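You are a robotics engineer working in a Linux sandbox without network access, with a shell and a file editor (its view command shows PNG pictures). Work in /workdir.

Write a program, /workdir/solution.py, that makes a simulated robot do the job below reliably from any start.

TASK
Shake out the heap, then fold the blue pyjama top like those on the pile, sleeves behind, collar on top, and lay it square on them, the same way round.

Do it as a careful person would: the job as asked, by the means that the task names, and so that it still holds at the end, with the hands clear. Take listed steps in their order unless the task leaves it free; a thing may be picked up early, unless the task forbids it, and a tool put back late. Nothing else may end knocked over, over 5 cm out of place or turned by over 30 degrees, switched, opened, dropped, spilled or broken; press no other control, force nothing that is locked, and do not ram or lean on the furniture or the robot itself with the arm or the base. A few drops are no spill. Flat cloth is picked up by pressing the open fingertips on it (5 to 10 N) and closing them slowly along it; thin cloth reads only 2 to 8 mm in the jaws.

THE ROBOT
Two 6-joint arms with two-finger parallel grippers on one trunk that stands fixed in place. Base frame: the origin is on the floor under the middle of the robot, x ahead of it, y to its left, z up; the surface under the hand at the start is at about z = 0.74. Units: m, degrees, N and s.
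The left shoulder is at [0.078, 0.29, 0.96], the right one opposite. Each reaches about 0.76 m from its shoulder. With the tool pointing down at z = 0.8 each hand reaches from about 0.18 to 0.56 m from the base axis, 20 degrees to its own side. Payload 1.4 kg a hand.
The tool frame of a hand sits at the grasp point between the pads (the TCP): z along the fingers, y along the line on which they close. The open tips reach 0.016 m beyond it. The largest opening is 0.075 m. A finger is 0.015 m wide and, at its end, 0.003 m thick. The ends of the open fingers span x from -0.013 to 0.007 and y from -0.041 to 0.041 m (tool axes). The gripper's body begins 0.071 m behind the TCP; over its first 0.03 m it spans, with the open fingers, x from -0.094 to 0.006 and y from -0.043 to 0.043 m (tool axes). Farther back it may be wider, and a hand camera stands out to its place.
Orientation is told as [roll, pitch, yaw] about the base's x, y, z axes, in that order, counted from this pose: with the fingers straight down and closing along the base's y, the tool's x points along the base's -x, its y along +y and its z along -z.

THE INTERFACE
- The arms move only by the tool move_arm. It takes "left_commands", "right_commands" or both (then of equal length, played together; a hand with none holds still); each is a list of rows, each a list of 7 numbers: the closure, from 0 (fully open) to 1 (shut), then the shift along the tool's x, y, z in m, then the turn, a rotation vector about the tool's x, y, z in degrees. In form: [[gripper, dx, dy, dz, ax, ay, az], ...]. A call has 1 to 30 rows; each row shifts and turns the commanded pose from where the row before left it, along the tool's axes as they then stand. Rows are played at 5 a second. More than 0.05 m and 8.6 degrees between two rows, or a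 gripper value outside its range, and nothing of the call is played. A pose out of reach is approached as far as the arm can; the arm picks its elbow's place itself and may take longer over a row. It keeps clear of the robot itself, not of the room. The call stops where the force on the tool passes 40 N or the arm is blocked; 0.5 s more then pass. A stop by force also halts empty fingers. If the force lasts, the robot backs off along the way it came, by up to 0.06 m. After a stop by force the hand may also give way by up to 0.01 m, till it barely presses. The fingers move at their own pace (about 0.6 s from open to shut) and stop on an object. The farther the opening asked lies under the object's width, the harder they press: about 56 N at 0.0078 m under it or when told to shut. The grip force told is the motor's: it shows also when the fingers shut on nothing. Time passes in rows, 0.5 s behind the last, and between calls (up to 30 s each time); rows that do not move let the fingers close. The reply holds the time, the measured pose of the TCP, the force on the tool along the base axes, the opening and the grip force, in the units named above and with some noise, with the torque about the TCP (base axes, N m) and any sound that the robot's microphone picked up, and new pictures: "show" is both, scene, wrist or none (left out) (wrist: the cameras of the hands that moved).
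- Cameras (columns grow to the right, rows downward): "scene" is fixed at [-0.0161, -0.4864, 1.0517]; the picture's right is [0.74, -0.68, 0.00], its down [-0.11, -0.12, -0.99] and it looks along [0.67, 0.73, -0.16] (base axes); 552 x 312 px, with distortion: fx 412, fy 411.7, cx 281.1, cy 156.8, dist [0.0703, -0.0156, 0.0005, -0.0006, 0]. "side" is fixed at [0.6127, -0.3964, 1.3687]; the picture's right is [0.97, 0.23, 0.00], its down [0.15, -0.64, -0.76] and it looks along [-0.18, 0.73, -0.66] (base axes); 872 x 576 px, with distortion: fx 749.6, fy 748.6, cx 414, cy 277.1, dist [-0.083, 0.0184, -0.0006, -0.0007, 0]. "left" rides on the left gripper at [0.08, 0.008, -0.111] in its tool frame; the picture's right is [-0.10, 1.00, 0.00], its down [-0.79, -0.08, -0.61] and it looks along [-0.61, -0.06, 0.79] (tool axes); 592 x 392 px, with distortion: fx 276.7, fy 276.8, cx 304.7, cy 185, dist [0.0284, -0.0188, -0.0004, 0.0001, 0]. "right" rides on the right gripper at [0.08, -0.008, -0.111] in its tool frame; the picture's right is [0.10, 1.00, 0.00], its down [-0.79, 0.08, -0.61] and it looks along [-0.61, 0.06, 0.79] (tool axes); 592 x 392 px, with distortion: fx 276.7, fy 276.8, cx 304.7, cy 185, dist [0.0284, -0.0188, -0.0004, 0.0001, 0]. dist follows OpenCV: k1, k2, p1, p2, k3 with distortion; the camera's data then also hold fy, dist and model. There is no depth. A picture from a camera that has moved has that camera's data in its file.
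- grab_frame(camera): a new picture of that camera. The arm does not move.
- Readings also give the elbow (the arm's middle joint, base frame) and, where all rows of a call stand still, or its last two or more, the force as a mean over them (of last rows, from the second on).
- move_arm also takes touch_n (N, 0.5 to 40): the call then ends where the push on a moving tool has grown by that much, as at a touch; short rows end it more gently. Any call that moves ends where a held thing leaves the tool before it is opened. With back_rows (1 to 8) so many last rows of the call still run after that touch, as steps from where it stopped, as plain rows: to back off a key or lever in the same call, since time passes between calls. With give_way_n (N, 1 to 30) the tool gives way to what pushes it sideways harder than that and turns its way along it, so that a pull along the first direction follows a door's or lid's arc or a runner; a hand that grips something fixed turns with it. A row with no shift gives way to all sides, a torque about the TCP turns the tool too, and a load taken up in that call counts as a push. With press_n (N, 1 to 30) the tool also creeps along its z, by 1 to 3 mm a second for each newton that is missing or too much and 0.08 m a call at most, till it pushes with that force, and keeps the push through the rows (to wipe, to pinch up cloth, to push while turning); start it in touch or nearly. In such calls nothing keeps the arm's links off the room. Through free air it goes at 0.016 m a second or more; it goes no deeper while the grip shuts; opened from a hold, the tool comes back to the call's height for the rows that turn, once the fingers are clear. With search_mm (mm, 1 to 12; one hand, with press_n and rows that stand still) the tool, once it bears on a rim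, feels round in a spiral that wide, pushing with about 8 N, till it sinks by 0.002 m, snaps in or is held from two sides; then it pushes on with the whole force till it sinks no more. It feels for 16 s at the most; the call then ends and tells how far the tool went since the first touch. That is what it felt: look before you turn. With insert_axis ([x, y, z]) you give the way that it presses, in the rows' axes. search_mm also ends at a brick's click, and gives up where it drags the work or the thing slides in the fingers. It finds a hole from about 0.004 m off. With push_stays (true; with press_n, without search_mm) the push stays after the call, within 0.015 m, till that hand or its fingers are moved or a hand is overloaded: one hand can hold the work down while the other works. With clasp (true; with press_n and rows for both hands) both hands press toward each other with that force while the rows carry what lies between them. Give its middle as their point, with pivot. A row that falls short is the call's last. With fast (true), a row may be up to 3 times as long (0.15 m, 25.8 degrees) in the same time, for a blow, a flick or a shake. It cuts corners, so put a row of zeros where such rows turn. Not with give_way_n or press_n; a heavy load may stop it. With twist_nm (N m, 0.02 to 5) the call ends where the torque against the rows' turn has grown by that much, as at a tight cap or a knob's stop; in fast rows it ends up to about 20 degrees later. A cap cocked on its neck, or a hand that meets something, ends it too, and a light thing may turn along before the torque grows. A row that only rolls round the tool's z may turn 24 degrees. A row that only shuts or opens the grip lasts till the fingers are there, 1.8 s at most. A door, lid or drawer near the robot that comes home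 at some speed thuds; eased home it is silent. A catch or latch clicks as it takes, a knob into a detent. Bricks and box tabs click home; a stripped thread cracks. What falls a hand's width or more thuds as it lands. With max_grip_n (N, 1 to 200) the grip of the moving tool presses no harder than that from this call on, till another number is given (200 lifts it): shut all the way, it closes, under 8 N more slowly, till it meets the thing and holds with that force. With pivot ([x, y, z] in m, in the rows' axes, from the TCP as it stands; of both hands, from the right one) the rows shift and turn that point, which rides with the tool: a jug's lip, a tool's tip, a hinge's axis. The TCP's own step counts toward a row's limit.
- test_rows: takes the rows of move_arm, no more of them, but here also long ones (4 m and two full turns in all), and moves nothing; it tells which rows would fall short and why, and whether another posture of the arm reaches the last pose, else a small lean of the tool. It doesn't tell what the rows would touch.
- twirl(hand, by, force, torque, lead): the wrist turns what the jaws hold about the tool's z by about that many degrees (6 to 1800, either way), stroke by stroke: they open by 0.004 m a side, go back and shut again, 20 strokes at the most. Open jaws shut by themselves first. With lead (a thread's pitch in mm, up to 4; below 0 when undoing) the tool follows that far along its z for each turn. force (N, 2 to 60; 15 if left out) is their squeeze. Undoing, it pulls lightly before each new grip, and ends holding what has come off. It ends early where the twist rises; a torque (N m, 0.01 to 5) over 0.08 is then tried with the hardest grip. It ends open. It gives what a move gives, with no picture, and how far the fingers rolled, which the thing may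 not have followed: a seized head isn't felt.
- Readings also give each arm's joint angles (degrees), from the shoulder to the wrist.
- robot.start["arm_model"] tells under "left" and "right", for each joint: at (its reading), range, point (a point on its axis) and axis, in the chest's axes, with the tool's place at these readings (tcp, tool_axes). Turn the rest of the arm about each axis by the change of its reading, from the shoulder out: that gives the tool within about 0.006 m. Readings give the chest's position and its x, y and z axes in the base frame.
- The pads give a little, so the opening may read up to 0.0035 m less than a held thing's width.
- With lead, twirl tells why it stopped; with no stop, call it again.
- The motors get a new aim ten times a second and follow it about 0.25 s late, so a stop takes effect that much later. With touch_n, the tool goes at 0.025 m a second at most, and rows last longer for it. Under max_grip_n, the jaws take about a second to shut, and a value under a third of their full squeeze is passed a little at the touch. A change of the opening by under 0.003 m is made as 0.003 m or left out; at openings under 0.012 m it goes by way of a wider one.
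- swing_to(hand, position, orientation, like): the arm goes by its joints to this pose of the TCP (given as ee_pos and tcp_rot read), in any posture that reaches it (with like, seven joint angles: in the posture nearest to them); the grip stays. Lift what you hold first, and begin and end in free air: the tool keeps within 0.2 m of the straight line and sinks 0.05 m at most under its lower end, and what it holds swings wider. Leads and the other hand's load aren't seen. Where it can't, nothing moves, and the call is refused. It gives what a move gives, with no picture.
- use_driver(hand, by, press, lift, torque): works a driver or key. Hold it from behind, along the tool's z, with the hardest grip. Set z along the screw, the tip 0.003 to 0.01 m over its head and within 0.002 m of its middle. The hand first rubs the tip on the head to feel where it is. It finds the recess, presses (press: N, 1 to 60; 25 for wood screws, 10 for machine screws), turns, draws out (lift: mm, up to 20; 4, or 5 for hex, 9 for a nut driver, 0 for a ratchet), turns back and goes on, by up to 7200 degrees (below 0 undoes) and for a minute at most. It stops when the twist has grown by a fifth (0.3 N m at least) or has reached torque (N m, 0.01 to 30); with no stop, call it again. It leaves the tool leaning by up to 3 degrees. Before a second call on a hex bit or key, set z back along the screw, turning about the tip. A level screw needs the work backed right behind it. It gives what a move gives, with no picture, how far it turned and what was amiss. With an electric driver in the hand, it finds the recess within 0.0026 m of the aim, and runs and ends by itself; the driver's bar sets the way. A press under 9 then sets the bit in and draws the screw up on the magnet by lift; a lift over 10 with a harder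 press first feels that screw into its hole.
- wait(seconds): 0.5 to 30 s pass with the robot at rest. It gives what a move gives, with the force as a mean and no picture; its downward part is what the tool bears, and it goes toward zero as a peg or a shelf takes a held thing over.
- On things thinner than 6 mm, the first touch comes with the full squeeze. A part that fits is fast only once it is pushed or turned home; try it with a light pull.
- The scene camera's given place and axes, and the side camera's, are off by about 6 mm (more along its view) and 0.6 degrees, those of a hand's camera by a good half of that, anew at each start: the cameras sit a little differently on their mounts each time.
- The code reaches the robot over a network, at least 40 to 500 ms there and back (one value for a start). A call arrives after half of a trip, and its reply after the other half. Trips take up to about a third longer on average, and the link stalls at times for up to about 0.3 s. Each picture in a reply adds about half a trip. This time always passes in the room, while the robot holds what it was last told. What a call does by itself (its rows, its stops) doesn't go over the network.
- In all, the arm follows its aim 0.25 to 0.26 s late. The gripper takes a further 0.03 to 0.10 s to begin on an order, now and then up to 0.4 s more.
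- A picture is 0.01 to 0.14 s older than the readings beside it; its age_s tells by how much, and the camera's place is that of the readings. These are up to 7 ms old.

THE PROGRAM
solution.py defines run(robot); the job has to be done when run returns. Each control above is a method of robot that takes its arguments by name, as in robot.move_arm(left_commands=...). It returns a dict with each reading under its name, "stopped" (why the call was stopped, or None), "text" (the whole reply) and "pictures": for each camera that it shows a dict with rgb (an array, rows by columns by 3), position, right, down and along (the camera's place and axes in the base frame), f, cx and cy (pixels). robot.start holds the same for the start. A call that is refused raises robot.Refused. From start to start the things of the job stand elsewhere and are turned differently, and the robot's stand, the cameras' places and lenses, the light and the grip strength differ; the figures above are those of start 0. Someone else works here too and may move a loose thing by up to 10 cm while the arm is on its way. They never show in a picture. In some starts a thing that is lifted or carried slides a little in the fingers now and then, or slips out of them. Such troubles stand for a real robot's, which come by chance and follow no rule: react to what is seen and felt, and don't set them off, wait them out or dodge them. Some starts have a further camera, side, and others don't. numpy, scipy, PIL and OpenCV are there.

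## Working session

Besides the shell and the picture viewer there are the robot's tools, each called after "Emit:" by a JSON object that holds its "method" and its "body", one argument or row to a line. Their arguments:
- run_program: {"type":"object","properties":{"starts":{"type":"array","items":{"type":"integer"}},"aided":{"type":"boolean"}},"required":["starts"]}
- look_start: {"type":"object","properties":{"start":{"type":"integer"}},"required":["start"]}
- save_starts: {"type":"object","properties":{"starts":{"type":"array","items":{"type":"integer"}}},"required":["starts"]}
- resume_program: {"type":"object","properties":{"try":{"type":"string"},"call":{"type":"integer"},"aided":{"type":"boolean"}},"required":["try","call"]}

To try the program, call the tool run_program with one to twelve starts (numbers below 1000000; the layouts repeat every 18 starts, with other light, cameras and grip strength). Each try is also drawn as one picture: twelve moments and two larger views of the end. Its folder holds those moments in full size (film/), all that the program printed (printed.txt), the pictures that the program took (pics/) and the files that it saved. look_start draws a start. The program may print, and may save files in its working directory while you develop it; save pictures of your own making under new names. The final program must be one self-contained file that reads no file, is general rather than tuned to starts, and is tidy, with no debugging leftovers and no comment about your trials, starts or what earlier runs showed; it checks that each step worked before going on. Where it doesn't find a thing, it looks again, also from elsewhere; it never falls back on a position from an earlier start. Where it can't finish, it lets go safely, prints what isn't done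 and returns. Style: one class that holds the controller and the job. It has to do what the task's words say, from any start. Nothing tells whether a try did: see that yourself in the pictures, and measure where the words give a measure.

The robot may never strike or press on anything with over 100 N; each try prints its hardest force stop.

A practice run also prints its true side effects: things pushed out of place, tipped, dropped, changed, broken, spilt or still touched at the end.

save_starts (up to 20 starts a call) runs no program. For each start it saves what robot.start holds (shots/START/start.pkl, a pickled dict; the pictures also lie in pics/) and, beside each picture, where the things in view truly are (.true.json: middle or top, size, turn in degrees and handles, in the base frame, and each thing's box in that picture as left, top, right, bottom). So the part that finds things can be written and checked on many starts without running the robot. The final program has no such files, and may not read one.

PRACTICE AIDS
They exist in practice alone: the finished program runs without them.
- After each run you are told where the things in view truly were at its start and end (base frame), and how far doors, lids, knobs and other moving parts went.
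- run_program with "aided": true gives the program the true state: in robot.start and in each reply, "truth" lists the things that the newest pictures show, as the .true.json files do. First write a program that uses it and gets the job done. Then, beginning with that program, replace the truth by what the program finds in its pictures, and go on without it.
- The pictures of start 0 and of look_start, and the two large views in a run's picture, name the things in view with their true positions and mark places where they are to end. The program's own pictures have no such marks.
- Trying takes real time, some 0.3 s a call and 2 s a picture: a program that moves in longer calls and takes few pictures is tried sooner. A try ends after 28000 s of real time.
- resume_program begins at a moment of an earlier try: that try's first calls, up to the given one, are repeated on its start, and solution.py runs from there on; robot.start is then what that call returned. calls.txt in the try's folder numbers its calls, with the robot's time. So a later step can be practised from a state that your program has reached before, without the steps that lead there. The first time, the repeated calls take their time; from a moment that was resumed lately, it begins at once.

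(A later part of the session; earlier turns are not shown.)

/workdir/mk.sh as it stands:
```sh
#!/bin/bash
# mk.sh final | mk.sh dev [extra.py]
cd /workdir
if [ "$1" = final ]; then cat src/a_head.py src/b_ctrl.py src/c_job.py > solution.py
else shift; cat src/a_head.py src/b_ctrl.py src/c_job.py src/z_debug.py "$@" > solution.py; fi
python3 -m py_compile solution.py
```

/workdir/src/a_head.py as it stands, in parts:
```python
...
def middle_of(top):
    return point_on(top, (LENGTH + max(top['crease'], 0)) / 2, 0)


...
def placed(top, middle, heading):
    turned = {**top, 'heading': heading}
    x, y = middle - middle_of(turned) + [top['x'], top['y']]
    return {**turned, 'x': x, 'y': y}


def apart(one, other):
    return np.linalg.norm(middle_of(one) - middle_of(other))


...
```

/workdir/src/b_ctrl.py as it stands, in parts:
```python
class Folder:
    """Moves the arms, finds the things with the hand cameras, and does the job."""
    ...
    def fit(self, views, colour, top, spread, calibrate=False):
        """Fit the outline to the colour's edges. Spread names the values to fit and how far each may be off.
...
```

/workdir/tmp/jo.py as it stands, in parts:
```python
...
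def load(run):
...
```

Emit:
{"method": "run_program", "body": {
  "starts": [1,2,3,4,5,6,7,8,9,10,11,12],
  "aided": true
}}

```text
start 1: the program ran to its end; ended at 241 s after 142 calls; force stops 0; side effects: none; picture: runs/033_start1/film.png
truly, at the start (base frame, m): blue pyjama top middle [0.414, -0.014, 0.742], its own corners (two of the hem, then the upper outer ends) [[0.175, 0.141, 0.742], [0.191, -0.191, 0.742], [0.541, -0.26, 0.743], [0.516, 0.244, 0.742]], the middle of its top edge [0.617, -0.004, 0.742], 100% lying open; folded green pyjama top middle [0.366, -0.41, 0.771], turned -111.0 degrees; folded red pyjama top middle [0.364, -0.403, 0.75], turned -114.0 degrees
truly, at the end (base frame, m): blue pyjama top middle [0.36, -0.398, 0.793], its own corners (two of the hem, then the upper outer ends) [[0.463, -0.409, 0.783], [0.46, -0.441, 0.783], [0.411, -0.346, 0.783], [0.368, -0.434, 0.794]], the middle of its top edge [0.462, -0.441, 0.795], 27% lying open; folded green pyjama top middle [0.363, -0.404, 0.771], turned -110.0 degrees; folded red pyjama top middle [0.36, -0.405, 0.75], turned -113.0 degrees
real 1465

start 2: the program ran to its end; ended at 247 s after 148 calls; force stops 0; side effects: none; picture: runs/033_start2/film.png
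truly, at the start (base frame, m): blue pyjama top middle [0.463, 0.007, 0.742], its own corners (two of the hem, then the upper outer ends) [[0.238, 0.182, 0.742], [0.225, -0.151, 0.742], [0.568, -0.25, 0.743], [0.588, 0.254, 0.743]], the middle of its top edge [0.666, -0.001, 0.742], 100% lying open; folded green pyjama top middle [0.511, -0.429, 0.771], turned -82.0 degrees; folded red pyjama top middle [0.511, -0.42, 0.75], turned -84.0 degrees
truly, at the end (base frame, m): blue pyjama top middle [0.51, -0.416, 0.793], its own corners (two of the hem, then the upper outer ends) [[0.589, -0.348, 0.783], [0.627, -0.414, 0.781], [0.549, -0.353, 0.783], [0.538, -0.434, 0.793]], the middle of its top edge [0.61, -0.383, 0.787], 27% lying open; folded green pyjama top middle [0.508, -0.424, 0.771], turned -76.0 degrees; folded red pyjama top middle [0.507, -0.421, 0.75], turned -75.0 degrees
real 1478

start 3: the program ran to its end; ended at 201 s after 133 calls; force stops 0; side effects: none; picture: runs/033_start3/film.png
truly, at the start (base frame, m): blue pyjama top middle [0.418, 0.044, 0.742], its own corners (two of the hem, then the upper outer ends) [[0.191, 0.216, 0.742], [0.182, -0.117, 0.742], [0.526, -0.212, 0.743], [0.539, 0.293, 0.743]], the middle of its top edge [0.621, 0.038, 0.742], 100% lying open; folded green pyjama top middle [0.365, -0.395, 0.771], turned -97.0 degrees; folded red pyjama top middle [0.363, -0.398, 0.75], turned -100.0 degrees
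truly, at the end (base frame, m): blue pyjama top middle [0.357, -0.392, 0.793], its own corners (two of the hem, then the upper outer ends) [[0.485, -0.368, 0.783], [0.476, -0.442, 0.793], [0.378, -0.308, 0.783], [0.364, -0.428, 0.805]], the middle of its top edge [0.438, -0.441, 0.804], 28% lying open; folded green pyjama top middle [0.367, -0.395, 0.771], turned -100.0 degrees; folded red pyjama top middle [0.362, -0.403, 0.75], turned -102.0 degrees
real 1324

start 4: the program ran to its end; ended at 250 s after 148 calls; force stops 0; side effects: none; picture: runs/033_start4/film.png
truly, at the start (base frame, m): blue pyjama top middle [0.451, -0.032, 0.742], its own corners (two of the hem, then the upper outer ends) [[0.223, 0.139, 0.742], [0.216, -0.194, 0.742], [0.56, -0.287, 0.743], [0.571, 0.218, 0.743]], the middle of its top edge [0.654, -0.037, 0.742], 100% lying open; folded green pyjama top middle [0.454, -0.495, 0.771], turned -110.0 degrees; folded red pyjama top middle [0.452, -0.489, 0.75], turned -112.0 degrees
truly, at the end (base frame, m): blue pyjama top middle [0.415, -0.471, 0.792], its own corners (two of the hem, then the upper outer ends) [[0.518, -0.486, 0.783], [0.495, -0.513, 0.783], [0.46, -0.429, 0.783], [0.439, -0.511, 0.795]], the middle of its top edge [0.512, -0.526, 0.785], 28% lying open; folded green pyjama top middle [0.424, -0.481, 0.771], turned -117.0 degrees; folded red pyjama top middle [0.419, -0.48, 0.75], turned -118.0 degrees
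real 1474

start 5: the program ran to its end; ended at 202 s after 128 calls; force stops 0; side effects: none; picture: runs/033_start5/film.png
truly, at the start (base frame, m): blue pyjama top middle [0.447, -0.032, 0.742], its own corners (two of the hem, then the upper outer ends) [[0.217, 0.136, 0.742], [0.214, -0.197, 0.742], [0.56, -0.286, 0.743], [0.564, 0.219, 0.743]], the middle of its top edge [0.65, -0.034, 0.742], 100% lying open; folded green pyjama top middle [0.446, -0.448, 0.771], turned -86.0 degrees; folded red pyjama top middle [0.446, -0.443, 0.75], turned -89.0 degrees
truly, at the end (base frame, m): blue pyjama top middle [0.438, -0.432, 0.793], its own corners (two of the hem, then the upper outer ends) [[0.537, -0.401, 0.783], [0.545, -0.441, 0.783], [0.459, -0.376, 0.783], [0.466, -0.462, 0.791]], the middle of its top edge [0.547, -0.419, 0.797], 27% lying open; folded green pyjama top middle [0.44, -0.439, 0.771], turned -82.0 degrees; folded red pyjama top middle [0.447, -0.437, 0.75], turned -85.0 degrees
real 1323

start 6: the program ran to its end; ended at 207 s after 128 calls; force stops 0; side effects: none; picture: runs/033_start6/film.png
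truly, at the start (base frame, m): blue pyjama top middle [0.409, 0.086, 0.742], its own corners (two of the hem, then the upper outer ends) [[0.17, 0.242, 0.742], [0.186, -0.091, 0.742], [0.536, -0.161, 0.743], [0.512, 0.344, 0.743]], the middle of its top edge [0.612, 0.096, 0.742], 100% lying open; folded green pyjama top middle [0.333, -0.392, 0.771], turned -86.0 degrees; folded red pyjama top middle [0.333, -0.386, 0.75], turned -89.0 degrees
truly, at the end (base frame, m): blue pyjama top middle [0.336, -0.387, 0.793], its own corners (two of the hem, then the upper outer ends) [[0.423, -0.353, 0.783], [0.443, -0.397, 0.792], [0.369, -0.322, 0.783], [0.354, -0.427, 0.8]], the middle of its top edge [0.449, -0.375, 0.793], 28% lying open; folded green pyjama top middle [0.347, -0.386, 0.771], turned -82.0 degrees; folded red pyjama top middle [0.35, -0.386, 0.75], turned -87.0 degrees
real 1403

start 7: the program ran to its end; ended at 147 s after 63 calls; force stops 0; side effects: none; picture: runs/033_start7/film.png
truly, at the start (base frame, m): blue pyjama top middle [0.419, 0.032, 0.742], its own corners (two of the hem, then the upper outer ends) [[0.189, 0.2, 0.742], [0.187, -0.133, 0.742], [0.531, -0.221, 0.743], [0.535, 0.283, 0.743]], the middle of its top edge [0.622, 0.031, 0.742], 100% lying open; folded green pyjama top middle [0.349, -0.405, 0.771], turned -81.0 degrees; folded red pyjama top middle [0.349, -0.396, 0.75], turned -84.0 degrees
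truly, at the end (base frame, m): blue pyjama top middle [0.412, 0.032, 0.744], its own corners (two of the hem, then the upper outer ends) [[0.221, 0.202, 0.742], [0.215, -0.131, 0.742], [0.499, -0.22, 0.742], [0.497, 0.281, 0.741]], the middle of its top edge [0.588, 0.031, 0.742], 92% lying open; folded green pyjama top middle [0.349, -0.405, 0.771], turned -81.0 degrees; folded red pyjama top middle [0.349, -0.396, 0.75], turned -84.0 degrees
Not done: the blue top was not found lying open ['shaking out the blue top', 'stacking the blue top, folded square, on the pile']
real 529

start 8: the program ran to its end; ended at 238 s after 140 calls; force stops 0; side effects: none; picture: runs/033_start8/film.png
truly, at the start (base frame, m): blue pyjama top middle [0.46, 0.018, 0.742], its own corners (two of the hem, then the upper outer ends) [[0.23, 0.186, 0.742], [0.227, -0.147, 0.742], [0.573, -0.235, 0.743], [0.577, 0.269, 0.743]], the middle of its top edge [0.663, 0.016, 0.742], 100% lying open; folded green pyjama top middle [0.364, -0.424, 0.771], turned -82.0 degrees; folded red pyjama top middle [0.364, -0.416, 0.75], turned -84.0 degrees
truly, at the end (base frame, m): blue pyjama top middle [0.371, -0.416, 0.792], its own corners (two of the hem, then the upper outer ends) [[0.425, -0.305, 0.783], [0.482, -0.401, 0.783], [0.394, -0.342, 0.783], [0.374, -0.428, 0.791]], the middle of its top edge [0.478, -0.397, 0.792], 28% lying open; folded green pyjama top middle [0.378, -0.419, 0.771], turned -73.0 degrees; folded red pyjama top middle [0.381, -0.414, 0.75], turned -78.0 degrees
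truly, parts that move: bathroom door lever turns from 0 (shut) to 40 (open) degrees: -0 at the start, -0 to -0 on the way, -0 at the end
real 1584

start 9: the program ran to its end; ended at 75 s after 33 calls; force stops 0; side effects: none; picture: runs/033_start9/film.png
truly, at the start (base frame, m): blue pyjama top middle [0.499, 0.022, 0.742], its own corners (two of the hem, then the upper outer ends) [[0.268, 0.19, 0.742], [0.267, -0.143, 0.742], [0.612, -0.231, 0.743], [0.615, 0.274, 0.743]], the middle of its top edge [0.702, 0.021, 0.742], 100% lying open; folded green pyjama top middle [0.49, -0.398, 0.771], turned -87.0 degrees; folded red pyjama top middle [0.489, -0.394, 0.75], turned -90.0 degrees
truly, at the end (base frame, m): blue pyjama top middle [0.358, -0.107, 0.766], its own corners (two of the hem, then the upper outer ends) [[0.431, -0.105, 0.742], [0.273, -0.09, 0.749], [0.229, -0.166, 0.72], [0.498, -0.036, 0.742]], the middle of its top edge [0.352, -0.131, 0.742], 21% lying open; folded green pyjama top middle [0.49, -0.398, 0.771], turned -87.0 degrees; folded red pyjama top middle [0.489, -0.394, 0.75], turned -90.0 degrees
Not done: the blue top slipped from a hand ['shaking out the blue top', 'stacking the blue top, folded square, on the pile']
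real 555

start 10: the program ran to its end; ended at 142 s after 79 calls; force stops 0; side effects: pyjama pile was pushed out of place; picture: runs/033_start10/film.png
truly, at the start (base frame, m): blue pyjama top middle [0.446, 0.027, 0.742], its own corners (two of the hem, then the upper outer ends) [[0.208, 0.184, 0.742], [0.222, -0.149, 0.742], [0.571, -0.22, 0.743], [0.55, 0.284, 0.743]], the middle of its top edge [0.649, 0.035, 0.742], 100% lying open; folded green pyjama top middle [0.413, -0.403, 0.771], turned -92.0 degrees; folded red pyjama top middle [0.411, -0.402, 0.75], turned -94.0 degrees
truly, at the end (base frame, m): blue pyjama top middle [0.411, -0.386, 0.779], its own corners (two of the hem, then the upper outer ends) [[0.475, -0.398, 0.792], [0.53, -0.338, 0.806], [0.485, -0.224, 0.785], [0.438, -0.363, 0.791]], the middle of its top edge [0.491, -0.464, 0.742], 31% lying open; folded green pyjama top middle [0.415, -0.296, 0.771], turned -104.0 degrees; folded red pyjama top middle [0.41, -0.309, 0.75], turned -103.0 degrees
Not done: the blue top slipped from a hand ['sliding the pile back to its place', 'stacking the blue top, folded square, on the pile']
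real 1178

start 11: the program ran to its end; ended at 213 s after 130 calls; force stops 1, the hardest at 54 N; side effects: none; picture: runs/033_start11/film.png
truly, at the start (base frame, m): blue pyjama top middle [0.506, 0.033, 0.742], its own corners (two of the hem, then the upper outer ends) [[0.271, 0.194, 0.742], [0.278, -0.139, 0.742], [0.626, -0.217, 0.743], [0.613, 0.287, 0.741]], the middle of its top edge [0.709, 0.037, 0.742], 100% lying open; folded green pyjama top middle [0.513, -0.405, 0.771], turned -100.0 degrees; folded red pyjama top middle [0.511, -0.405, 0.75], turned -103.0 degrees
truly, at the end (base frame, m): blue pyjama top middle [0.497, -0.393, 0.793], its own corners (two of the hem, then the upper outer ends) [[0.606, -0.361, 0.783], [0.576, -0.395, 0.783], [0.521, -0.331, 0.782], [0.518, -0.427, 0.796]], the middle of its top edge [0.606, -0.41, 0.787], 28% lying open; folded green pyjama top middle [0.506, -0.394, 0.771], turned -95.0 degrees; folded red pyjama top middle [0.499, -0.402, 0.75], turned -97.0 degrees
real 1476

start 12: the program ran to its end; ended at 197 s after 99 calls; force stops 0; side effects: pyjama pile was pushed out of place; picture: runs/033_start12/film.png
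truly, at the start (base frame, m): blue pyjama top middle [0.411, 0.009, 0.742], its own corners (two of the hem, then the upper outer ends) [[0.187, 0.185, 0.742], [0.173, -0.148, 0.742], [0.515, -0.248, 0.743], [0.536, 0.256, 0.743]], the middle of its top edge [0.614, 0.0, 0.742], 100% lying open; folded green pyjama top middle [0.338, -0.496, 0.771], turned -100.0 degrees; folded red pyjama top middle [0.337, -0.497, 0.75], turned -102.0 degrees
truly, at the end (base frame, m): blue pyjama top middle [0.227, -0.05, 0.769], its own corners (two of the hem, then the upper outer ends) [[0.245, -0.046, 0.745], [0.244, 0.004, 0.742], [0.177, -0.086, 0.741], [0.191, 0.003, 0.774]], the middle of its top edge [0.232, -0.134, 0.741], 18% lying open; folded green pyjama top middle [0.272, -0.26, 0.771], turned -67.0 degrees; folded red pyjama top middle [0.273, -0.277, 0.75], turned -66.0 degrees
Not done: the hands were stopped while they carried the blue top ['sliding the pile back to its place', 'stacking the blue top, folded square, on the pile']
real 1163
```

```bash
cd /workdir; grep -H 'FAULT\|mismatch\|NEAT\|STOP' runs/033*/log.txt | grep -v VARIANT | cut -c1-170 | sed 's/runs.033_//'; sed -n '/FAULT pile/,$p' runs/033_start12/log.txt | grep -v '^#.*look\|hem' | cut -c1-200 | head -50
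```

```text
start1/log.txt:FAULT stale ('open', 0.0, 0.08, 0)
start1/log.txt:   mismatch blue 0.296
start1/log.txt:   mismatch blue 0.003
start1/log.txt:   mismatch blue 0.004
start1/log.txt:  NEAT True [-0.     0.002  0.012  0.009] 0.5 {'left': np.float64(0.002284622460597165), 'right': np.float64(0.007351265863508713)}
start10/log.txt:   mismatch blue 0.003
start10/log.txt:   mismatch blue 0.005
start10/log.txt:FAULT slip
start11/log.txt:   mismatch blue 0.005
start11/log.txt:FAULT pile ('pile', 0.0, 0.06)
start11/log.txt:#21 94s slide_pi n10 |r [ 0.523 -0.458  0.777] [-8. 22. -7.] e[0. 0. 0.] F13 w0.6 STOP stopped in row 3 (right hand): the force on the tool passe
start11/log.txt:#28 112s look_ove n9 |l [0.385 0.011 0.962] [-37.   6. -23.] e[0. 0. 0.] F-4 w0.0 |r [ 0.435 -0.255  1.002] [-16.   6.   3.] e[0. 0. 0.] F-3 w0.0
start11/log.txt:   mismatch blue 0.012
start11/log.txt:  NEAT True [-0.    -0.001  0.004  0.01 ] -2.1 {'left': np.float64(-0.005008874677347008), 'right': np.float64(0.0024406929377802)}
start12/log.txt:   mismatch blue 0.000
start12/log.txt:FAULT pile ('pile', 0.05, -0.05)
start12/log.txt:   mismatch blue 0.013
start12/log.txt:#37 172s carry n19 |l [ 0.099 -0.044  1.07 ] [-15.  22. -26.] e[0. 0. 0.] F5 w3.9 |r [ 0.243 -0.041  1.078] [10. -4. 34.] e[0. 0. 0.] F1 w6.6 STO
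start12/log.txt:#38 174s carry n5 |l [ 0.099 -0.044  1.07 ] [-15.  22. -25.] e[0. 0. 0.] F5 w3.9 |r [ 0.235 -0.041  1.08 ] [11. -4. 36.] e[0. 0. 0.] F2 w6.6 STOP
start12/log.txt:#39 177s carry n5 |l [ 0.099 -0.044  1.069] [-15.  22. -25.] e[0. 0. 0.] F4 w3.9 |r [ 0.232 -0.042  1.079] [12. -2. 38.] e[0. 0. 0.] F2 w6.6 STOP
start12/log.txt:#40 179s carry n21 |l [ 0.099 -0.044  1.069] [-15.  22. -25.] e[0. 0. 0.] F4 w3.9 |r [ 0.238 -0.046  1.07 ] [13. -2. 38.] e[0. 0. 0.] F0 w6.6 STO
start12/log.txt:#41 182s carry n21 |l [ 0.099 -0.044  1.069] [-15.  22. -25.] e[0. 0. 0.] F4 w3.9 |r [ 0.241 -0.053  1.06 ] [13. -3. 36.] e[0. 0. 0.] F1 w6.6 STO
start12/log.txt:#42 185s carry n21 |l [ 0.099 -0.044  1.069] [-15.  22. -25.] e[0. 0. 0.] F3 w3.9 |r [ 0.242 -0.06   1.052] [13. -4. 36.] e[0. 0. 0.] F1 w6.6 STO
start12/log.txt:#43 188s give_up n9 STRAIN 78@((8), (6)) |l [ 0.099 -0.043  1.068] [-15.  22. -25.] e[0. 0. 0.] F5 w3.9 |r [ 0.239 -0.063  1.027] [12. -6. 35.] e
start12/log.txt:#44 189s give_up n9 STRAIN 78@((8), (6)) |l [ 0.099 -0.043  1.068] [-15.  22. -25.] e[0. 0. 0.] F4 w3.9 |r [ 0.239 -0.062  1.01 ] [12. -5. 35.] e
start12/log.txt:#45 190s give_up n9 STRAIN 78@((8), (6)) |l [ 0.099 -0.043  1.068] [-15.  22. -25.] e[0. 0. 0.] F3 w3.9 |r [ 0.238 -0.061  1.   ] [12. -7. 35.] e
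start12/log.txt:#47 193s release n7 |l [ 0.099 -0.043  1.067] [-15.  21. -25.] e[0. 0. 0.] F2 w40.8 |r [ 0.246 -0.056  1.011] [15. -3. 36.] e[0. 0. 0.] F-1 w41.7
start2/log.txt:FAULT stale ('open', -0.05, -0.03, 8)
start2/log.txt:   mismatch blue 0.164
start2/log.txt:   mismatch blue 0.019
start2/log.txt:   mismatch blue 0.021
start2/log.txt:  NEAT True [0.007 0.004 0.02  0.017] 5.0 {'left': np.float64(0.0021907855905236584), 'right': np.float64(0.008144439086670008)}
start3/log.txt:FAULT stale ('open', 0.025, 0.0, 0)
start3/log.txt:   mismatch blue 0.031
start3/log.txt:   mismatch blue 0.007
start3/log.txt:  NEAT True [-0.003 -0.004  0.018  0.007] -6.7 {'left': np.float64(0.004307418120350737), 'right': np.float64(0.0008847015322547076)}
start4/log.txt:   mismatch blue 0.006
start4/log.txt:FAULT stale ('halved', -0.06, 0.03, 0)
start4/log.txt:   mismatch blue 0.339
start4/log.txt:   mismatch blue 0.001
start4/log.txt:  NEAT True [-0.002  0.     0.001  0.013] 0.6 {'left': np.float64(6.465769430574753e-05), 'right': np.float64(0.0025333337008615316)}
start5/log.txt:   mismatch blue 0.002
start5/log.txt:FAULT stale ('halved', 0.0, 0.025, 0)
start5/log.txt:   mismatch blue 0.088
start5/log.txt:   mismatch blue 0.010
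start5/log.txt:  NEAT True [ 0.005 -0.001  0.016  0.012] -1.4 {'left': np.float64(-0.0021844906494434824), 'right': np.float64(0.0004851026335626349)}
start6/log.txt:   mismatch blue 0.002
start6/log.txt:FAULT stale ('halved', -0.025, 0.0, 0)
start6/log.txt:   mismatch blue 0.081
start6/log.txt:   mismatch blue 0.002
start6/log.txt:  NEAT True [-0.012 -0.003  0.003  0.009] -2.2 {'left': np.float64(0.007502067316441319), 'right': np.float64(0.005349799848056835)}
start7/log.txt:   mismatch blue 0.000
start7/log.txt:FAULT miss
start8/log.txt:   mismatch blue 0.000
start8/log.txt:   mismatch blue 0.011
start8/log.txt:FAULT miss
start8/log.txt:   mismatch blue 0.031
start8/log.txt:  NEAT True [ 0.005 -0.006  0.004  0.017] -2.9 {'left': np.float64(0.0006326088540750119), 'right': np.float64(-0.0037879963646037795)}
start9/log.txt:   mismatch blue 0.002
start9/log.txt:FAULT slip
FAULT pile ('pile', 0.05, -0.05)
  SLIDE [ 0.378 -0.557] -12 -> [ 0.395 -0.307] -18
#19 105s slide_pi n16 |r [ 0.361 -0.674  0.858] [-36.  66. -13.] e[ -6.   5. -12.] F2 w0.0
#20 109s slide_pi n12 |r [ 0.365 -0.679  0.762] [-40.  59. -16.] e[-3.  0. -3.] F1 w0.0
#21 118s slide_pi n33 |r [ 0.384 -0.411  0.751] [-12.  14.  -7.] e[ 5. -4. -2.] F0 w0.0
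#22 120s slide_pi n6 |r [ 0.376 -0.431  0.878] [-13.  13.  -6.] e[ 3.  1. -2.] F-2 w0.0
  SEE green x=-0.029 y=-0.488 z=0.777 heading=25.931 scale=1.003 crease=0.233 left=0.089 right=0.089 seen=0.931 agrees=0.998 mid [ 0.279 -0.338]
  TRUE centre=[0.282, -0.335, 0.771] yaw=-62.0  neck seen [ 0.362 -0.298]
  SLIDE [ 0.279 -0.338] 26 -> [ 0.28  -0.268] 17
#24 127s slide_pi n7 |r [ 0.278 -0.463  0.871] [21. -1. -5.] e[-5.  9.  1.] F0 w0.0
#25 129s slide_pi n6 |r [ 0.278 -0.47   0.766] [25. -0. -6.] e[-5.  2.  1.] F2 w0.0
#26 132s slide_pi n10 |r [ 0.264 -0.383  0.752] [26. -5. -7.] e[ 7. -4. -1.] F-0 w0.0
#27 134s slide_pi n6 |r [ 0.276 -0.407  0.876] [25. -3. -7.] e[ 7. -4. -4.] F-2 w0.0
  SEE green x=-0.044 y=-0.389 z=0.777 heading=21.091 scale=0.994 crease=0.233 left=0.089 right=0.089 seen=0.912 mid [ 0.272 -0.267]
  TRUE centre=[0.272, -0.26, 0.771] yaw=-67.0  neck seen [ 0.358 -0.233]
#29 143s find_hal n14 |l [0.401 0.137 1.003] [-76.   9.   4.] e[ 2. -4.  3.] F1 w0.0 |r [ 0.305 -0.237  1.   ] [-19.   0.  -1.] e[ 5. -5. -0.] F-2 w0.0
  TRUE centre=[0.407, 0.042, 0.746] neck=[0.431, -0.065, 0.747] [[0.597, -0.016, 0.742], [0.285, -0.108, 0.744]] neck seen [ 0.445 -0.067]
#30 149s take n10 |l [0.502 0.146 0.808] [-77.  34.   0.] e[4. 1. 3.] F0 w60.3 |r [ 0.532 -0.011  0.806] [-86. -11.   1.] e[ 9. -4.  1.] F0 w60.0
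   mismatch blue 0.013
#31 152s pinch n3 |l [0.502 0.146 0.765] [-78.  34.   0.] e[4. 1. 3.] F2 w60.3 |r [ 0.53  -0.012  0.764] [-86. -10.   0.] e[ 7. -5.  2.] F1 w60.0
#32 153s pinch n1 |l [0.497 0.152 0.753] [-78.  35.   0.] e[ 0. -0.  1.] F2 w60.3 |r [ 0.52  -0.011  0.748] [-86. -11.  -1.] e[-3. -1. -4.] F1 w60.0
#33 156s pinch n6 |l [0.501 0.143 0.746] [-78.  36.   1.] e[0. 0. 3.] F10 w60.3 T-0.01 |r [ 0.52  -0.006  0.745] [-85. -12.  -1.] e[0. 0. 3.] F8 w60.0 T0.23
#34 159s pinch n5 |l [0.504 0.137 0.744] [-78.  37.   1.] e[0. 0. 3.] F11 w4.2 T-0.05 |r [0.519 0.001 0.747] [-85. -14.  -1.] e[0. 0. 3.] F10 w7.2 T0.14
#35 160s pinch n2 |l [0.497 0.147 0.774] [-78.  37.   2.] e[-4.  4. -6.] F-3 w4.2 |r [ 0.526 -0.008  0.77 ] [-86. -13.  -1.] e[  6.  -3. -12.] F-3 w7.2
#36 166s carry n14 |l [0.386 0.103 1.071] [-87.  28.  10.] e[-5.  5. -7.] F-3 w4.2 |r [ 0.455 -0.046  1.075] [-71.  -8.  25.] e[  6.  -6. -11.] F-2 w6.9
#37 172s carry n19 |l [ 0.099 -0.044  1.07 ] [-15.  22. -26.] e[0. 0. 0.] F5 w3.9 |r [ 0.243 -0.041  1.078] [10. -4. 34.] e[0. 0. 0.] F1 w6.6 STOP None [('left hand out of reach, approached as far as 
#38 174s carry n5 |l [ 0.099 -0.044  1.07 ] [-15.  22. -25.] e[0. 0. 0.] F5 w3.9 |r [ 0.235 -0.041  1.08 ] [11. -4. 36.] e[0. 0. 0.] F2 w6.6 STOP None [('left hand out of reach, approached as far as t
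#39 177s carry n5 |l [ 0.099 -0.044  1.069] [-15.  22. -25.] e[0. 0. 0.] F4 w3.9 |r [ 0.232 -0.042  1.079] [12. -2. 38.] e[0. 0. 0.] F2 w6.6 STOP None [('left hand out of reach, approached as far as t
#40 179s carry n21 |l [ 0.099 -0.044  1.069] [-15.  22. -25.] e[0. 0. 0.] F4 w3.9 |r [ 0.238 -0.046  1.07 ] [13. -2. 38.] e[0. 0. 0.] F0 w6.6 STOP None [('left hand out of reach, approached as far as 
#41 182s carry n21 |l [ 0.099 -0.044  1.069] [-15.  22. -25.] e[0. 0. 0.] F4 w3.9 |r [ 0.241 -0.053  1.06 ] [13. -3. 36.] e[0. 0. 0.] F1 w6.6 STOP None [('left hand out of reach, approached as far as 
#42 185s carry n21 |l [ 0.099 -0.044  1.069] [-15.  22. -25.] e[0. 0. 0.] F3 w3.9 |r [ 0.242 -0.06   1.052] [13. -4. 36.] e[0. 0. 0.] F1 w6.6 STOP None [('left hand out of reach, approached as far as 
Not done: the hands were stopped while they carried the blue top
#43 188s give_up n9 STRAIN 78@((8), (6)) |l [ 0.099 -0.043  1.068] [-15.  22. -25.] e[0. 0. 0.] F5 w3.9 |r [ 0.239 -0.063  1.027] [12. -6. 35.] e[0. 0. 0.] F2 w6.6 STOP None [('left hand out of reach,
#44 189s give_up n9 STRAIN 78@((8), (6)) |l [ 0.099 -0.043  1.068] [-15.  22. -25.] e[0. 0. 0.] F4 w3.9 |r [ 0.239 -0.062  1.01 ] [12. -5. 35.] e[0. 0. 0.] F1 w6.6 STOP None [('left hand out of reach,
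#45 190s give_up n9 STRAIN 78@((8), (6)) |l [ 0.099 -0.043  1.068] [-15.  22. -25.] e[0. 0. 0.] F3 w3.9 |r [ 0.238 -0.061  1.   ] [12. -7. 35.] e[0. 0. 0.] F1 w6.6 STOP None [('left hand out of reach,
#46 192s release n1 STRAIN 29@((0), (9)) |l [ 0.099 -0.043  1.067] [-15.  21. -25.] e[-0.  0. -1.] F2 w40.8 |r [ 0.243 -0.059  0.998] [14. -4. 36.] e[ 5.  1. -2.] F-2 w41.7
#47 193s release n7 |l [ 0.099 -0.043  1.067] [-15.  21. -25.] e[0. 0. 0.] F2 w40.8 |r [ 0.246 -0.056  1.011] [15. -3. 36.] e[0. 0. 0.] F-1 w41.7 STOP None [('left hand out of reach, approached as far
#48 196s release n7 |l [ 0.105 -0.048  1.179] [-13.  15. -40.] e[ 6. -4.  2.] F1 w40.8 |r [ 0.243 -0.063  1.108] [12.  2. 41.] e[ 5. -2. -2.] F-3 w41.7
Not done: sliding the pile back to its place; stacking the blue top, folded square, on the pile (the hands were stopped while they carried the blue top).
```

```bash
cd /workdir && ./mk.sh dev && cat > tools/hovfit.py <<'E'
import sys,re,glob,pickle,numpy as np,time
sys.path.insert(0,'/workdir'); from solution import *
class R: start=pickle.load(open('/workdir/shots/1/start.pkl','rb'))
out={0:[],1:[]}; SH=[(0,0),(0.02,0),(-0.02,0),(0,0.02),(0,-0.02),(0.07,0),(0,0.07),(-0.07,-0.07)]
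for run in [r for g in sys.argv[1].split(',') for r in sorted(glob.glob('/workdir/runs/'+g))]:
    L=pickle.load(open(run+'/log.pkl','rb')); T=open(run+'/log.txt').read().split('\n')
    ns=[int(T[i-1].split()[0][1:]) for i,l in enumerate(T) if 'mismatch' in l]
    for k,n in enumerate(ns[:2]):
        i=[i for i,e in enumerate(L) if e[0]=='views' and e[1]==n][0]; top=[e[3] for e in L[:i] if e[0]=='locate' and e[2]=='blue'][-1]
        f=Folder(R); f.errors=L[i][3]; row=[]
        for s in SH:
            t=placed(top,middle_of(top)+s,top['heading']); g=f.fit(L[i][2],'blue',t,{})
            row.append([1000*apart(g,t),g['heading']-t['heading'],g['agrees'],g['seen']])
        out[k].append(row); print(run[-12:],k,'  '.join('%3.0f %4.1f %.2f'%tuple(r[:3]) for r in row),'seen %.2f'%row[0][3])
E
OMP_NUM_THREADS=1 python3 tools/hovfit.py '030*,031*' | sort -k2,2 -s
```

```text
030_start120 0   5 -0.6 0.99   24 -0.6 0.99   16 -0.6 0.99   18 -0.6 0.99   23 -0.6 0.99   74 -0.6 0.99   68 -0.6 0.99   98 -0.6 0.99 seen 0.80
030_start121 0   2  0.1 0.97   22  0.1 0.97   18  0.1 0.97   19  0.1 0.97   21  0.1 0.97   72  0.1 0.97   69  0.1 0.97   98  0.1 0.97 seen 0.84
030_start124 0   3  0.1 0.99   23  0.1 0.99   17  0.1 0.99   19  0.1 0.99   21  0.1 0.99   73  0.1 0.99   69  0.1 0.99   98  0.1 0.99 seen 0.80
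030_start127 0   2 -0.1 0.99   21 -0.1 0.99   19 -0.1 0.99   19 -0.1 0.99   21 -0.1 0.99   71 -0.1 0.99   69 -0.1 0.99   99 -0.1 0.99 seen 0.80
030_start129 0   3 -0.1 0.98   22 -0.1 0.98   18 -0.1 0.98   17 -0.1 0.98   23 -0.1 0.98   72 -0.1 0.98   67 -0.1 0.98  100 -0.1 0.98 seen 0.81
030_start132 0   2 -0.0 0.99   22  0.0 0.99   18 -0.0 0.99   20 -0.0 0.99   20  0.0 0.99   72  0.0 0.99   70 -0.0 0.99   97  0.0 0.99 seen 0.81
030_start133 0   3  0.1 0.86   21  0.1 0.86   19  0.1 0.86   17  0.1 0.86   23  0.1 0.86   71  0.1 0.86   67  0.1 0.86  100  0.1 0.86 seen 0.83
030_start134 0   3  0.2 0.98   22  0.2 0.98   18  0.2 0.98   18  0.2 0.98   22  0.2 0.98   72  0.2 0.98   68  0.2 0.98   99  0.2 0.98 seen 0.87
030_start137 0   1  0.2 0.99   21  0.2 0.99   19  0.2 0.99   20  0.2 0.99   20  0.2 0.99   71  0.2 0.99   70  0.2 0.99   98  0.2 0.99 seen 0.83
030_start142 0   3  0.3 0.91   22  0.3 0.91   18  0.3 0.91   18  0.3 0.91   22  0.3 0.91   72  0.3 0.91   68  0.3 0.91   99  0.3 0.91 seen 0.79
030_start150 0   2  0.1 0.94   22  0.1 0.94   18  0.1 0.94   20  0.1 0.94   21  0.1 0.94   72  0.1 0.94   69  0.0 0.94   98  0.1 0.94 seen 0.81
030_start152 0   2 -0.0 0.97   22 -0.0 0.97   18 -0.0 0.97   19 -0.0 0.97   21 -0.0 0.97   72 -0.0 0.97   69 -0.0 0.97   98 -0.0 0.97 seen 0.86
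031_start160 0   3 -0.0 0.97   23 -0.0 0.97   17 -0.0 0.97   19 -0.0 0.97   21  0.0 0.97   73 -0.0 0.97   69 -0.0 0.97   97  0.0 0.97 seen 0.79
031_start163 0   4 -0.2 0.98   24 -0.2 0.98   16 -0.2 0.98   21 -0.2 0.98   20 -0.2 0.98   74 -0.2 0.98   71 -0.2 0.98   95 -0.2 0.98 seen 0.79
031_start164 0   3  0.3 0.88   22  0.3 0.88   18  0.3 0.88   18  0.3 0.88   22  0.3 0.88   72  0.3 0.88   68  0.3 0.88   99  0.3 0.88 seen 0.90
031_start165 0   3 -0.3 0.98   23 -0.3 0.98   17 -0.3 0.98   21 -0.3 0.98   20 -0.3 0.98   73 -0.3 0.98   71 -0.3 0.98   96 -0.2 0.98 seen 0.79
031_start168 0   2 -0.1 0.99   22 -0.1 0.99   18 -0.1 0.99   20 -0.1 0.99   20 -0.1 0.99   72 -0.1 0.99   70 -0.1 0.99   98 -0.1 0.99 seen 0.81
031_start170 0   3  0.0 0.87   22  0.0 0.87   18  0.0 0.87   19  0.0 0.87   21  0.0 0.87   72  0.0 0.87   69  0.0 0.87   98  0.0 0.87 seen 0.90
031_start172 0   3 -0.1 0.95   23 -0.1 0.95   17 -0.1 0.95   19 -0.1 0.95   21 -0.1 0.95   73 -0.1 0.95   69 -0.1 0.95   98 -0.0 0.95 seen 0.88
031_start173 0   1  0.2 0.97   21  0.2 0.97   19  0.2 0.97   20  0.2 0.97   20  0.2 0.97   71  0.2 0.97   70  0.2 0.97   98  0.2 0.97 seen 0.86
031_start174 0   4 -0.4 0.99   24 -0.4 0.99   16 -0.4 0.99   20 -0.4 0.99   21 -0.4 0.99   74 -0.4 0.99   69 -0.5 0.99   96 -0.4 0.99 seen 0.80
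031_start178 0   4  0.0 0.99   24  0.0 0.99   16  0.0 0.99   21  0.0 0.99   20  0.0 0.99   74  0.0 0.99   70  0.0 0.99   96  0.1 0.99 seen 0.80
031_start179 0   2 -0.4 0.99   21 -0.4 0.99   19 -0.4 0.99   21 -0.4 0.99   19 -0.4 0.99   71 -0.4 0.99   71 -0.4 0.99   97 -0.4 0.99 seen 0.80
031_start196 0   4  0.1 0.96   23  0.1 0.96   17  0.1 0.96   20  0.1 0.96   21  0.2 0.96   73  0.1 0.96   69  0.1 0.96   97  0.2 0.96 seen 0.83
030_start120 1   9  0.5 0.84   25  0.5 0.84   19  0.5 0.84   12  0.5 0.84   28  0.5 0.84   74  0.5 0.84   62  0.5 0.84  103  0.6 0.84 seen 0.60
030_start121 1   7  0.3 0.71   26  0.2 0.71   15  0.3 0.71   18  0.2 0.71   24  0.3 0.71   76  0.2 0.71   67  0.2 0.71   97  0.3 0.71 seen 0.53
030_start124 1  13  2.3 0.55   33  2.2 0.55    9  2.3 0.55   27  2.3 0.55   20  2.3 0.55   82  2.2 0.55   75  2.2 0.55   64 -10.6 0.43 seen 0.47
030_start127 1   8 -0.5 0.77   28 -0.5 0.77   12 -0.5 0.77   21 -0.5 0.77   22 -0.5 0.77   78 -0.6 0.77   70 -0.5 0.77   94 -0.4 0.77 seen 0.54
030_start129 1   7  0.4 0.74   26  0.4 0.74   15  0.4 0.74   25  0.4 0.74   16  0.4 0.74   76  0.3 0.74   75  0.4 0.74   91  0.5 0.74 seen 0.60
030_start132 1   6 -0.2 0.83   20 -0.2 0.83   21 -0.2 0.83   14 -0.2 0.83   26 -0.2 0.83   70 -0.3 0.83   64 -0.2 0.83  104 -0.1 0.84 seen 0.58
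030_start133 1   6  0.1 0.82   21  0.1 0.82   21  0.1 0.82   14  0.1 0.82   26  0.1 0.82   70  0.0 0.82   64  0.1 0.82  103  0.2 0.82 seen 0.61
030_start134 1   9  1.4 0.66   29  1.3 0.67   11  1.4 0.66   20  1.3 0.67   24  1.4 0.66   49 11.1 0.37   68  1.3 0.67   94  1.4 0.67 seen 0.54
030_start137 1   6  0.6 0.80   26  0.6 0.80   15  0.6 0.80   19  0.6 0.80   23  0.6 0.80   75  0.6 0.80   68  0.6 0.80   96  0.7 0.80 seen 0.55
030_start142 1   4  0.8 0.67   23  0.8 0.67   18  0.9 0.67   17  0.8 0.67   23  0.8 0.67   73  0.8 0.67   67  0.8 0.67   99  0.9 0.67 seen 0.48
030_start150 1  11  0.3 0.76   30  0.3 0.76    9  0.3 0.76   22  0.3 0.76   23  0.3 0.76   80  0.2 0.76   70  0.3 0.76   92  0.4 0.76 seen 0.53
030_start152 1   6  0.5 0.56   26  0.5 0.56   14  0.6 0.56   23  0.5 0.56   19  0.5 0.56   76  0.4 0.56   72  0.5 0.56   93  0.8 0.57 seen 0.53
031_start160 1   6  0.0 0.72   25 -0.0 0.72   16  0.0 0.72   25  0.0 0.72   16  0.0 0.72   74 -0.0 0.72   75 -0.0 0.72   92  0.1 0.72 seen 0.52
031_start163 1  11 -0.4 0.83   29 -0.4 0.83   15 -0.4 0.83   14 -0.4 0.83   29 -0.4 0.83   78 -0.5 0.83   62 -0.4 0.83  100 -0.3 0.83 seen 0.53
031_start164 1   6  0.5 0.82   25  0.4 0.82   14  0.5 0.82   20  0.4 0.82   21  0.5 0.82   75  0.4 0.82   69  0.4 0.82   95  0.5 0.82 seen 0.54
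031_start165 1   8 -0.5 0.67   28 -0.5 0.67   13 -0.4 0.67   18 -0.5 0.67   24 -0.5 0.67   78 -0.6 0.67   67 -0.5 0.67   96 -0.4 0.67 seen 0.58
031_start168 1  10 -0.1 0.86   29 -0.1 0.86   11 -0.1 0.86   19 -0.1 0.86   26 -0.1 0.86   79 -0.1 0.86   67 -0.1 0.86   95 -0.0 0.86 seen 0.64
031_start170 1   3  0.8 0.74   23  0.7 0.74   17  0.8 0.74   19  0.8 0.74   21  0.8 0.74   73  0.7 0.74   69  0.7 0.74   97  0.9 0.74 seen 0.55
031_start172 1   7 -0.3 0.76   27 -0.4 0.76   13 -0.3 0.76   21 -0.3 0.76   21 -0.3 0.76   76 -0.4 0.76   70 -0.4 0.76   94 -0.3 0.76 seen 0.55
031_start173 1  10  0.3 0.74   28  0.2 0.74   14  0.3 0.74   16  0.3 0.74   27  0.3 0.74   78  0.2 0.74   64  0.2 0.74   98  0.3 0.74 seen 0.56
031_start174 1  12 -3.0 0.72   32 -3.1 0.72    8 -3.0 0.72   23 -3.0 0.72   24 -3.0 0.72   82 -3.3 0.72   71 -3.0 0.72   91 -2.8 0.72 seen 0.52
031_start178 1   5  1.1 0.65   24  1.1 0.65   16  1.2 0.65   23  1.1 0.65   17  1.1 0.65   74  1.0 0.65   73  1.1 0.65   94  1.2 0.65 seen 0.62
031_start179 1  15 -1.6 0.73   14 -1.6 0.73   32 -1.6 0.73   14 -1.6 0.73   32 -1.6 0.73   60 -1.7 0.73   60 -1.6 0.73  114 -1.5 0.73 seen 0.58
031_start196 1  10  0.5 0.75   30  0.5 0.75   11  0.6 0.75   24  0.5 0.75   20  0.5 0.75   80  0.4 0.75   72  0.5 0.75   91  0.6 0.75 seen 0.52
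```

```bash
cd /workdir && ls && cat mk.sh && wc -l src/*.py && diff -r src old10 2>/dev/null | head -120
```

```text
__pycache__
dev
mk.sh
old1
old10
old2
old3
old4
old5
old6
old7
old8
old9
pics
runs
shots
solution.py
src
start0
tmp
tools
#!/bin/bash
# mk.sh final | mk.sh dev [extra.py]
cd /workdir
if [ "$1" = final ]; then cat src/a_head.py src/b_ctrl.py src/c_job.py > solution.py
else shift; cat src/a_head.py src/b_ctrl.py src/c_job.py src/z_debug.py "$@" > solution.py; fi
python3 -m py_compile solution.py
  284 src/a_head.py
  268 src/b_ctrl.py
  341 src/c_job.py
   40 src/x_faults.py
   86 src/z_debug.py
 1019 total
diff -r src/a_head.py old10/a_head.py
82,84d81
< SHAKING, STACKING = 'shaking out the blue top', 'stacking the blue top, folded square, on the pile'
< RETURNING = 'sliding the pile back to its place'
< 
diff -r src/b_ctrl.py old10/b_ctrl.py
14d13
<         self.undone = {SHAKING, STACKING}
diff -r src/c_job.py old10/c_job.py
168a169,174
>     def let_go(self):
>         """Lower whatever is still held, and take the hands off it."""
>         if self.holding:
>             self.follow({hand: np.r_[aim[:2], min(aim[2], PILE_TOP + 0.04), aim[3:]] for hand, aim in self.aim.items()})
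>             self.release(np.zeros(2))
> 
218d223
<             self.undone.add(RETURNING)
228c233
<                 break
---
>                 return
234,235c239
<             raise RuntimeError('the pile did not follow the push')
<         self.undone.discard(RETURNING)
---
>             raise RuntimeError('the pile is not back in its place')
254d257
<         self.undone.discard(SHAKING)
321,322c324
<         if self.lies_neatly(top):
<             self.undone.discard(STACKING)
---
>         neat = self.lies_neatly(top)
324,325c326,327
<         if self.undone:
<             raise RuntimeError("the blue top's edges do not match the pile's")
---
>         if not neat:
>             raise RuntimeError('the blue top is on the pile, but does not lie square on it')
328,334d329
<     def give_up(self, problem):
<         """Lower whatever is still held, take the hands off it, and tell what is left undone."""
<         if self.holding:
<             self.follow({hand: np.r_[aim[:2], min(aim[2], PILE_TOP + 0.04), aim[3:]] for hand, aim in self.aim.items()})
<             self.release(np.zeros(2))
<         print(f"Not done: {'; '.join(sorted(self.undone))} ({problem}).")
< 
341c336,337
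<         folder.give_up(problem)
---
>         folder.let_go()
>         print('Not done:', problem)
Only in old10: solution_final.py
Only in src: x_faults.py
diff -r src/z_debug.py old10/z_debug.py
82c82
<     except (RuntimeError, robot.Refused) as problem: print('Not done:', problem); print('Not done:', problem, sorted(b.undone), file=out); b.give_up(problem)
---
>     except (RuntimeError, robot.Refused) as problem: print('Not done:', problem); print('Not done:', problem, file=out); b.let_go()
```

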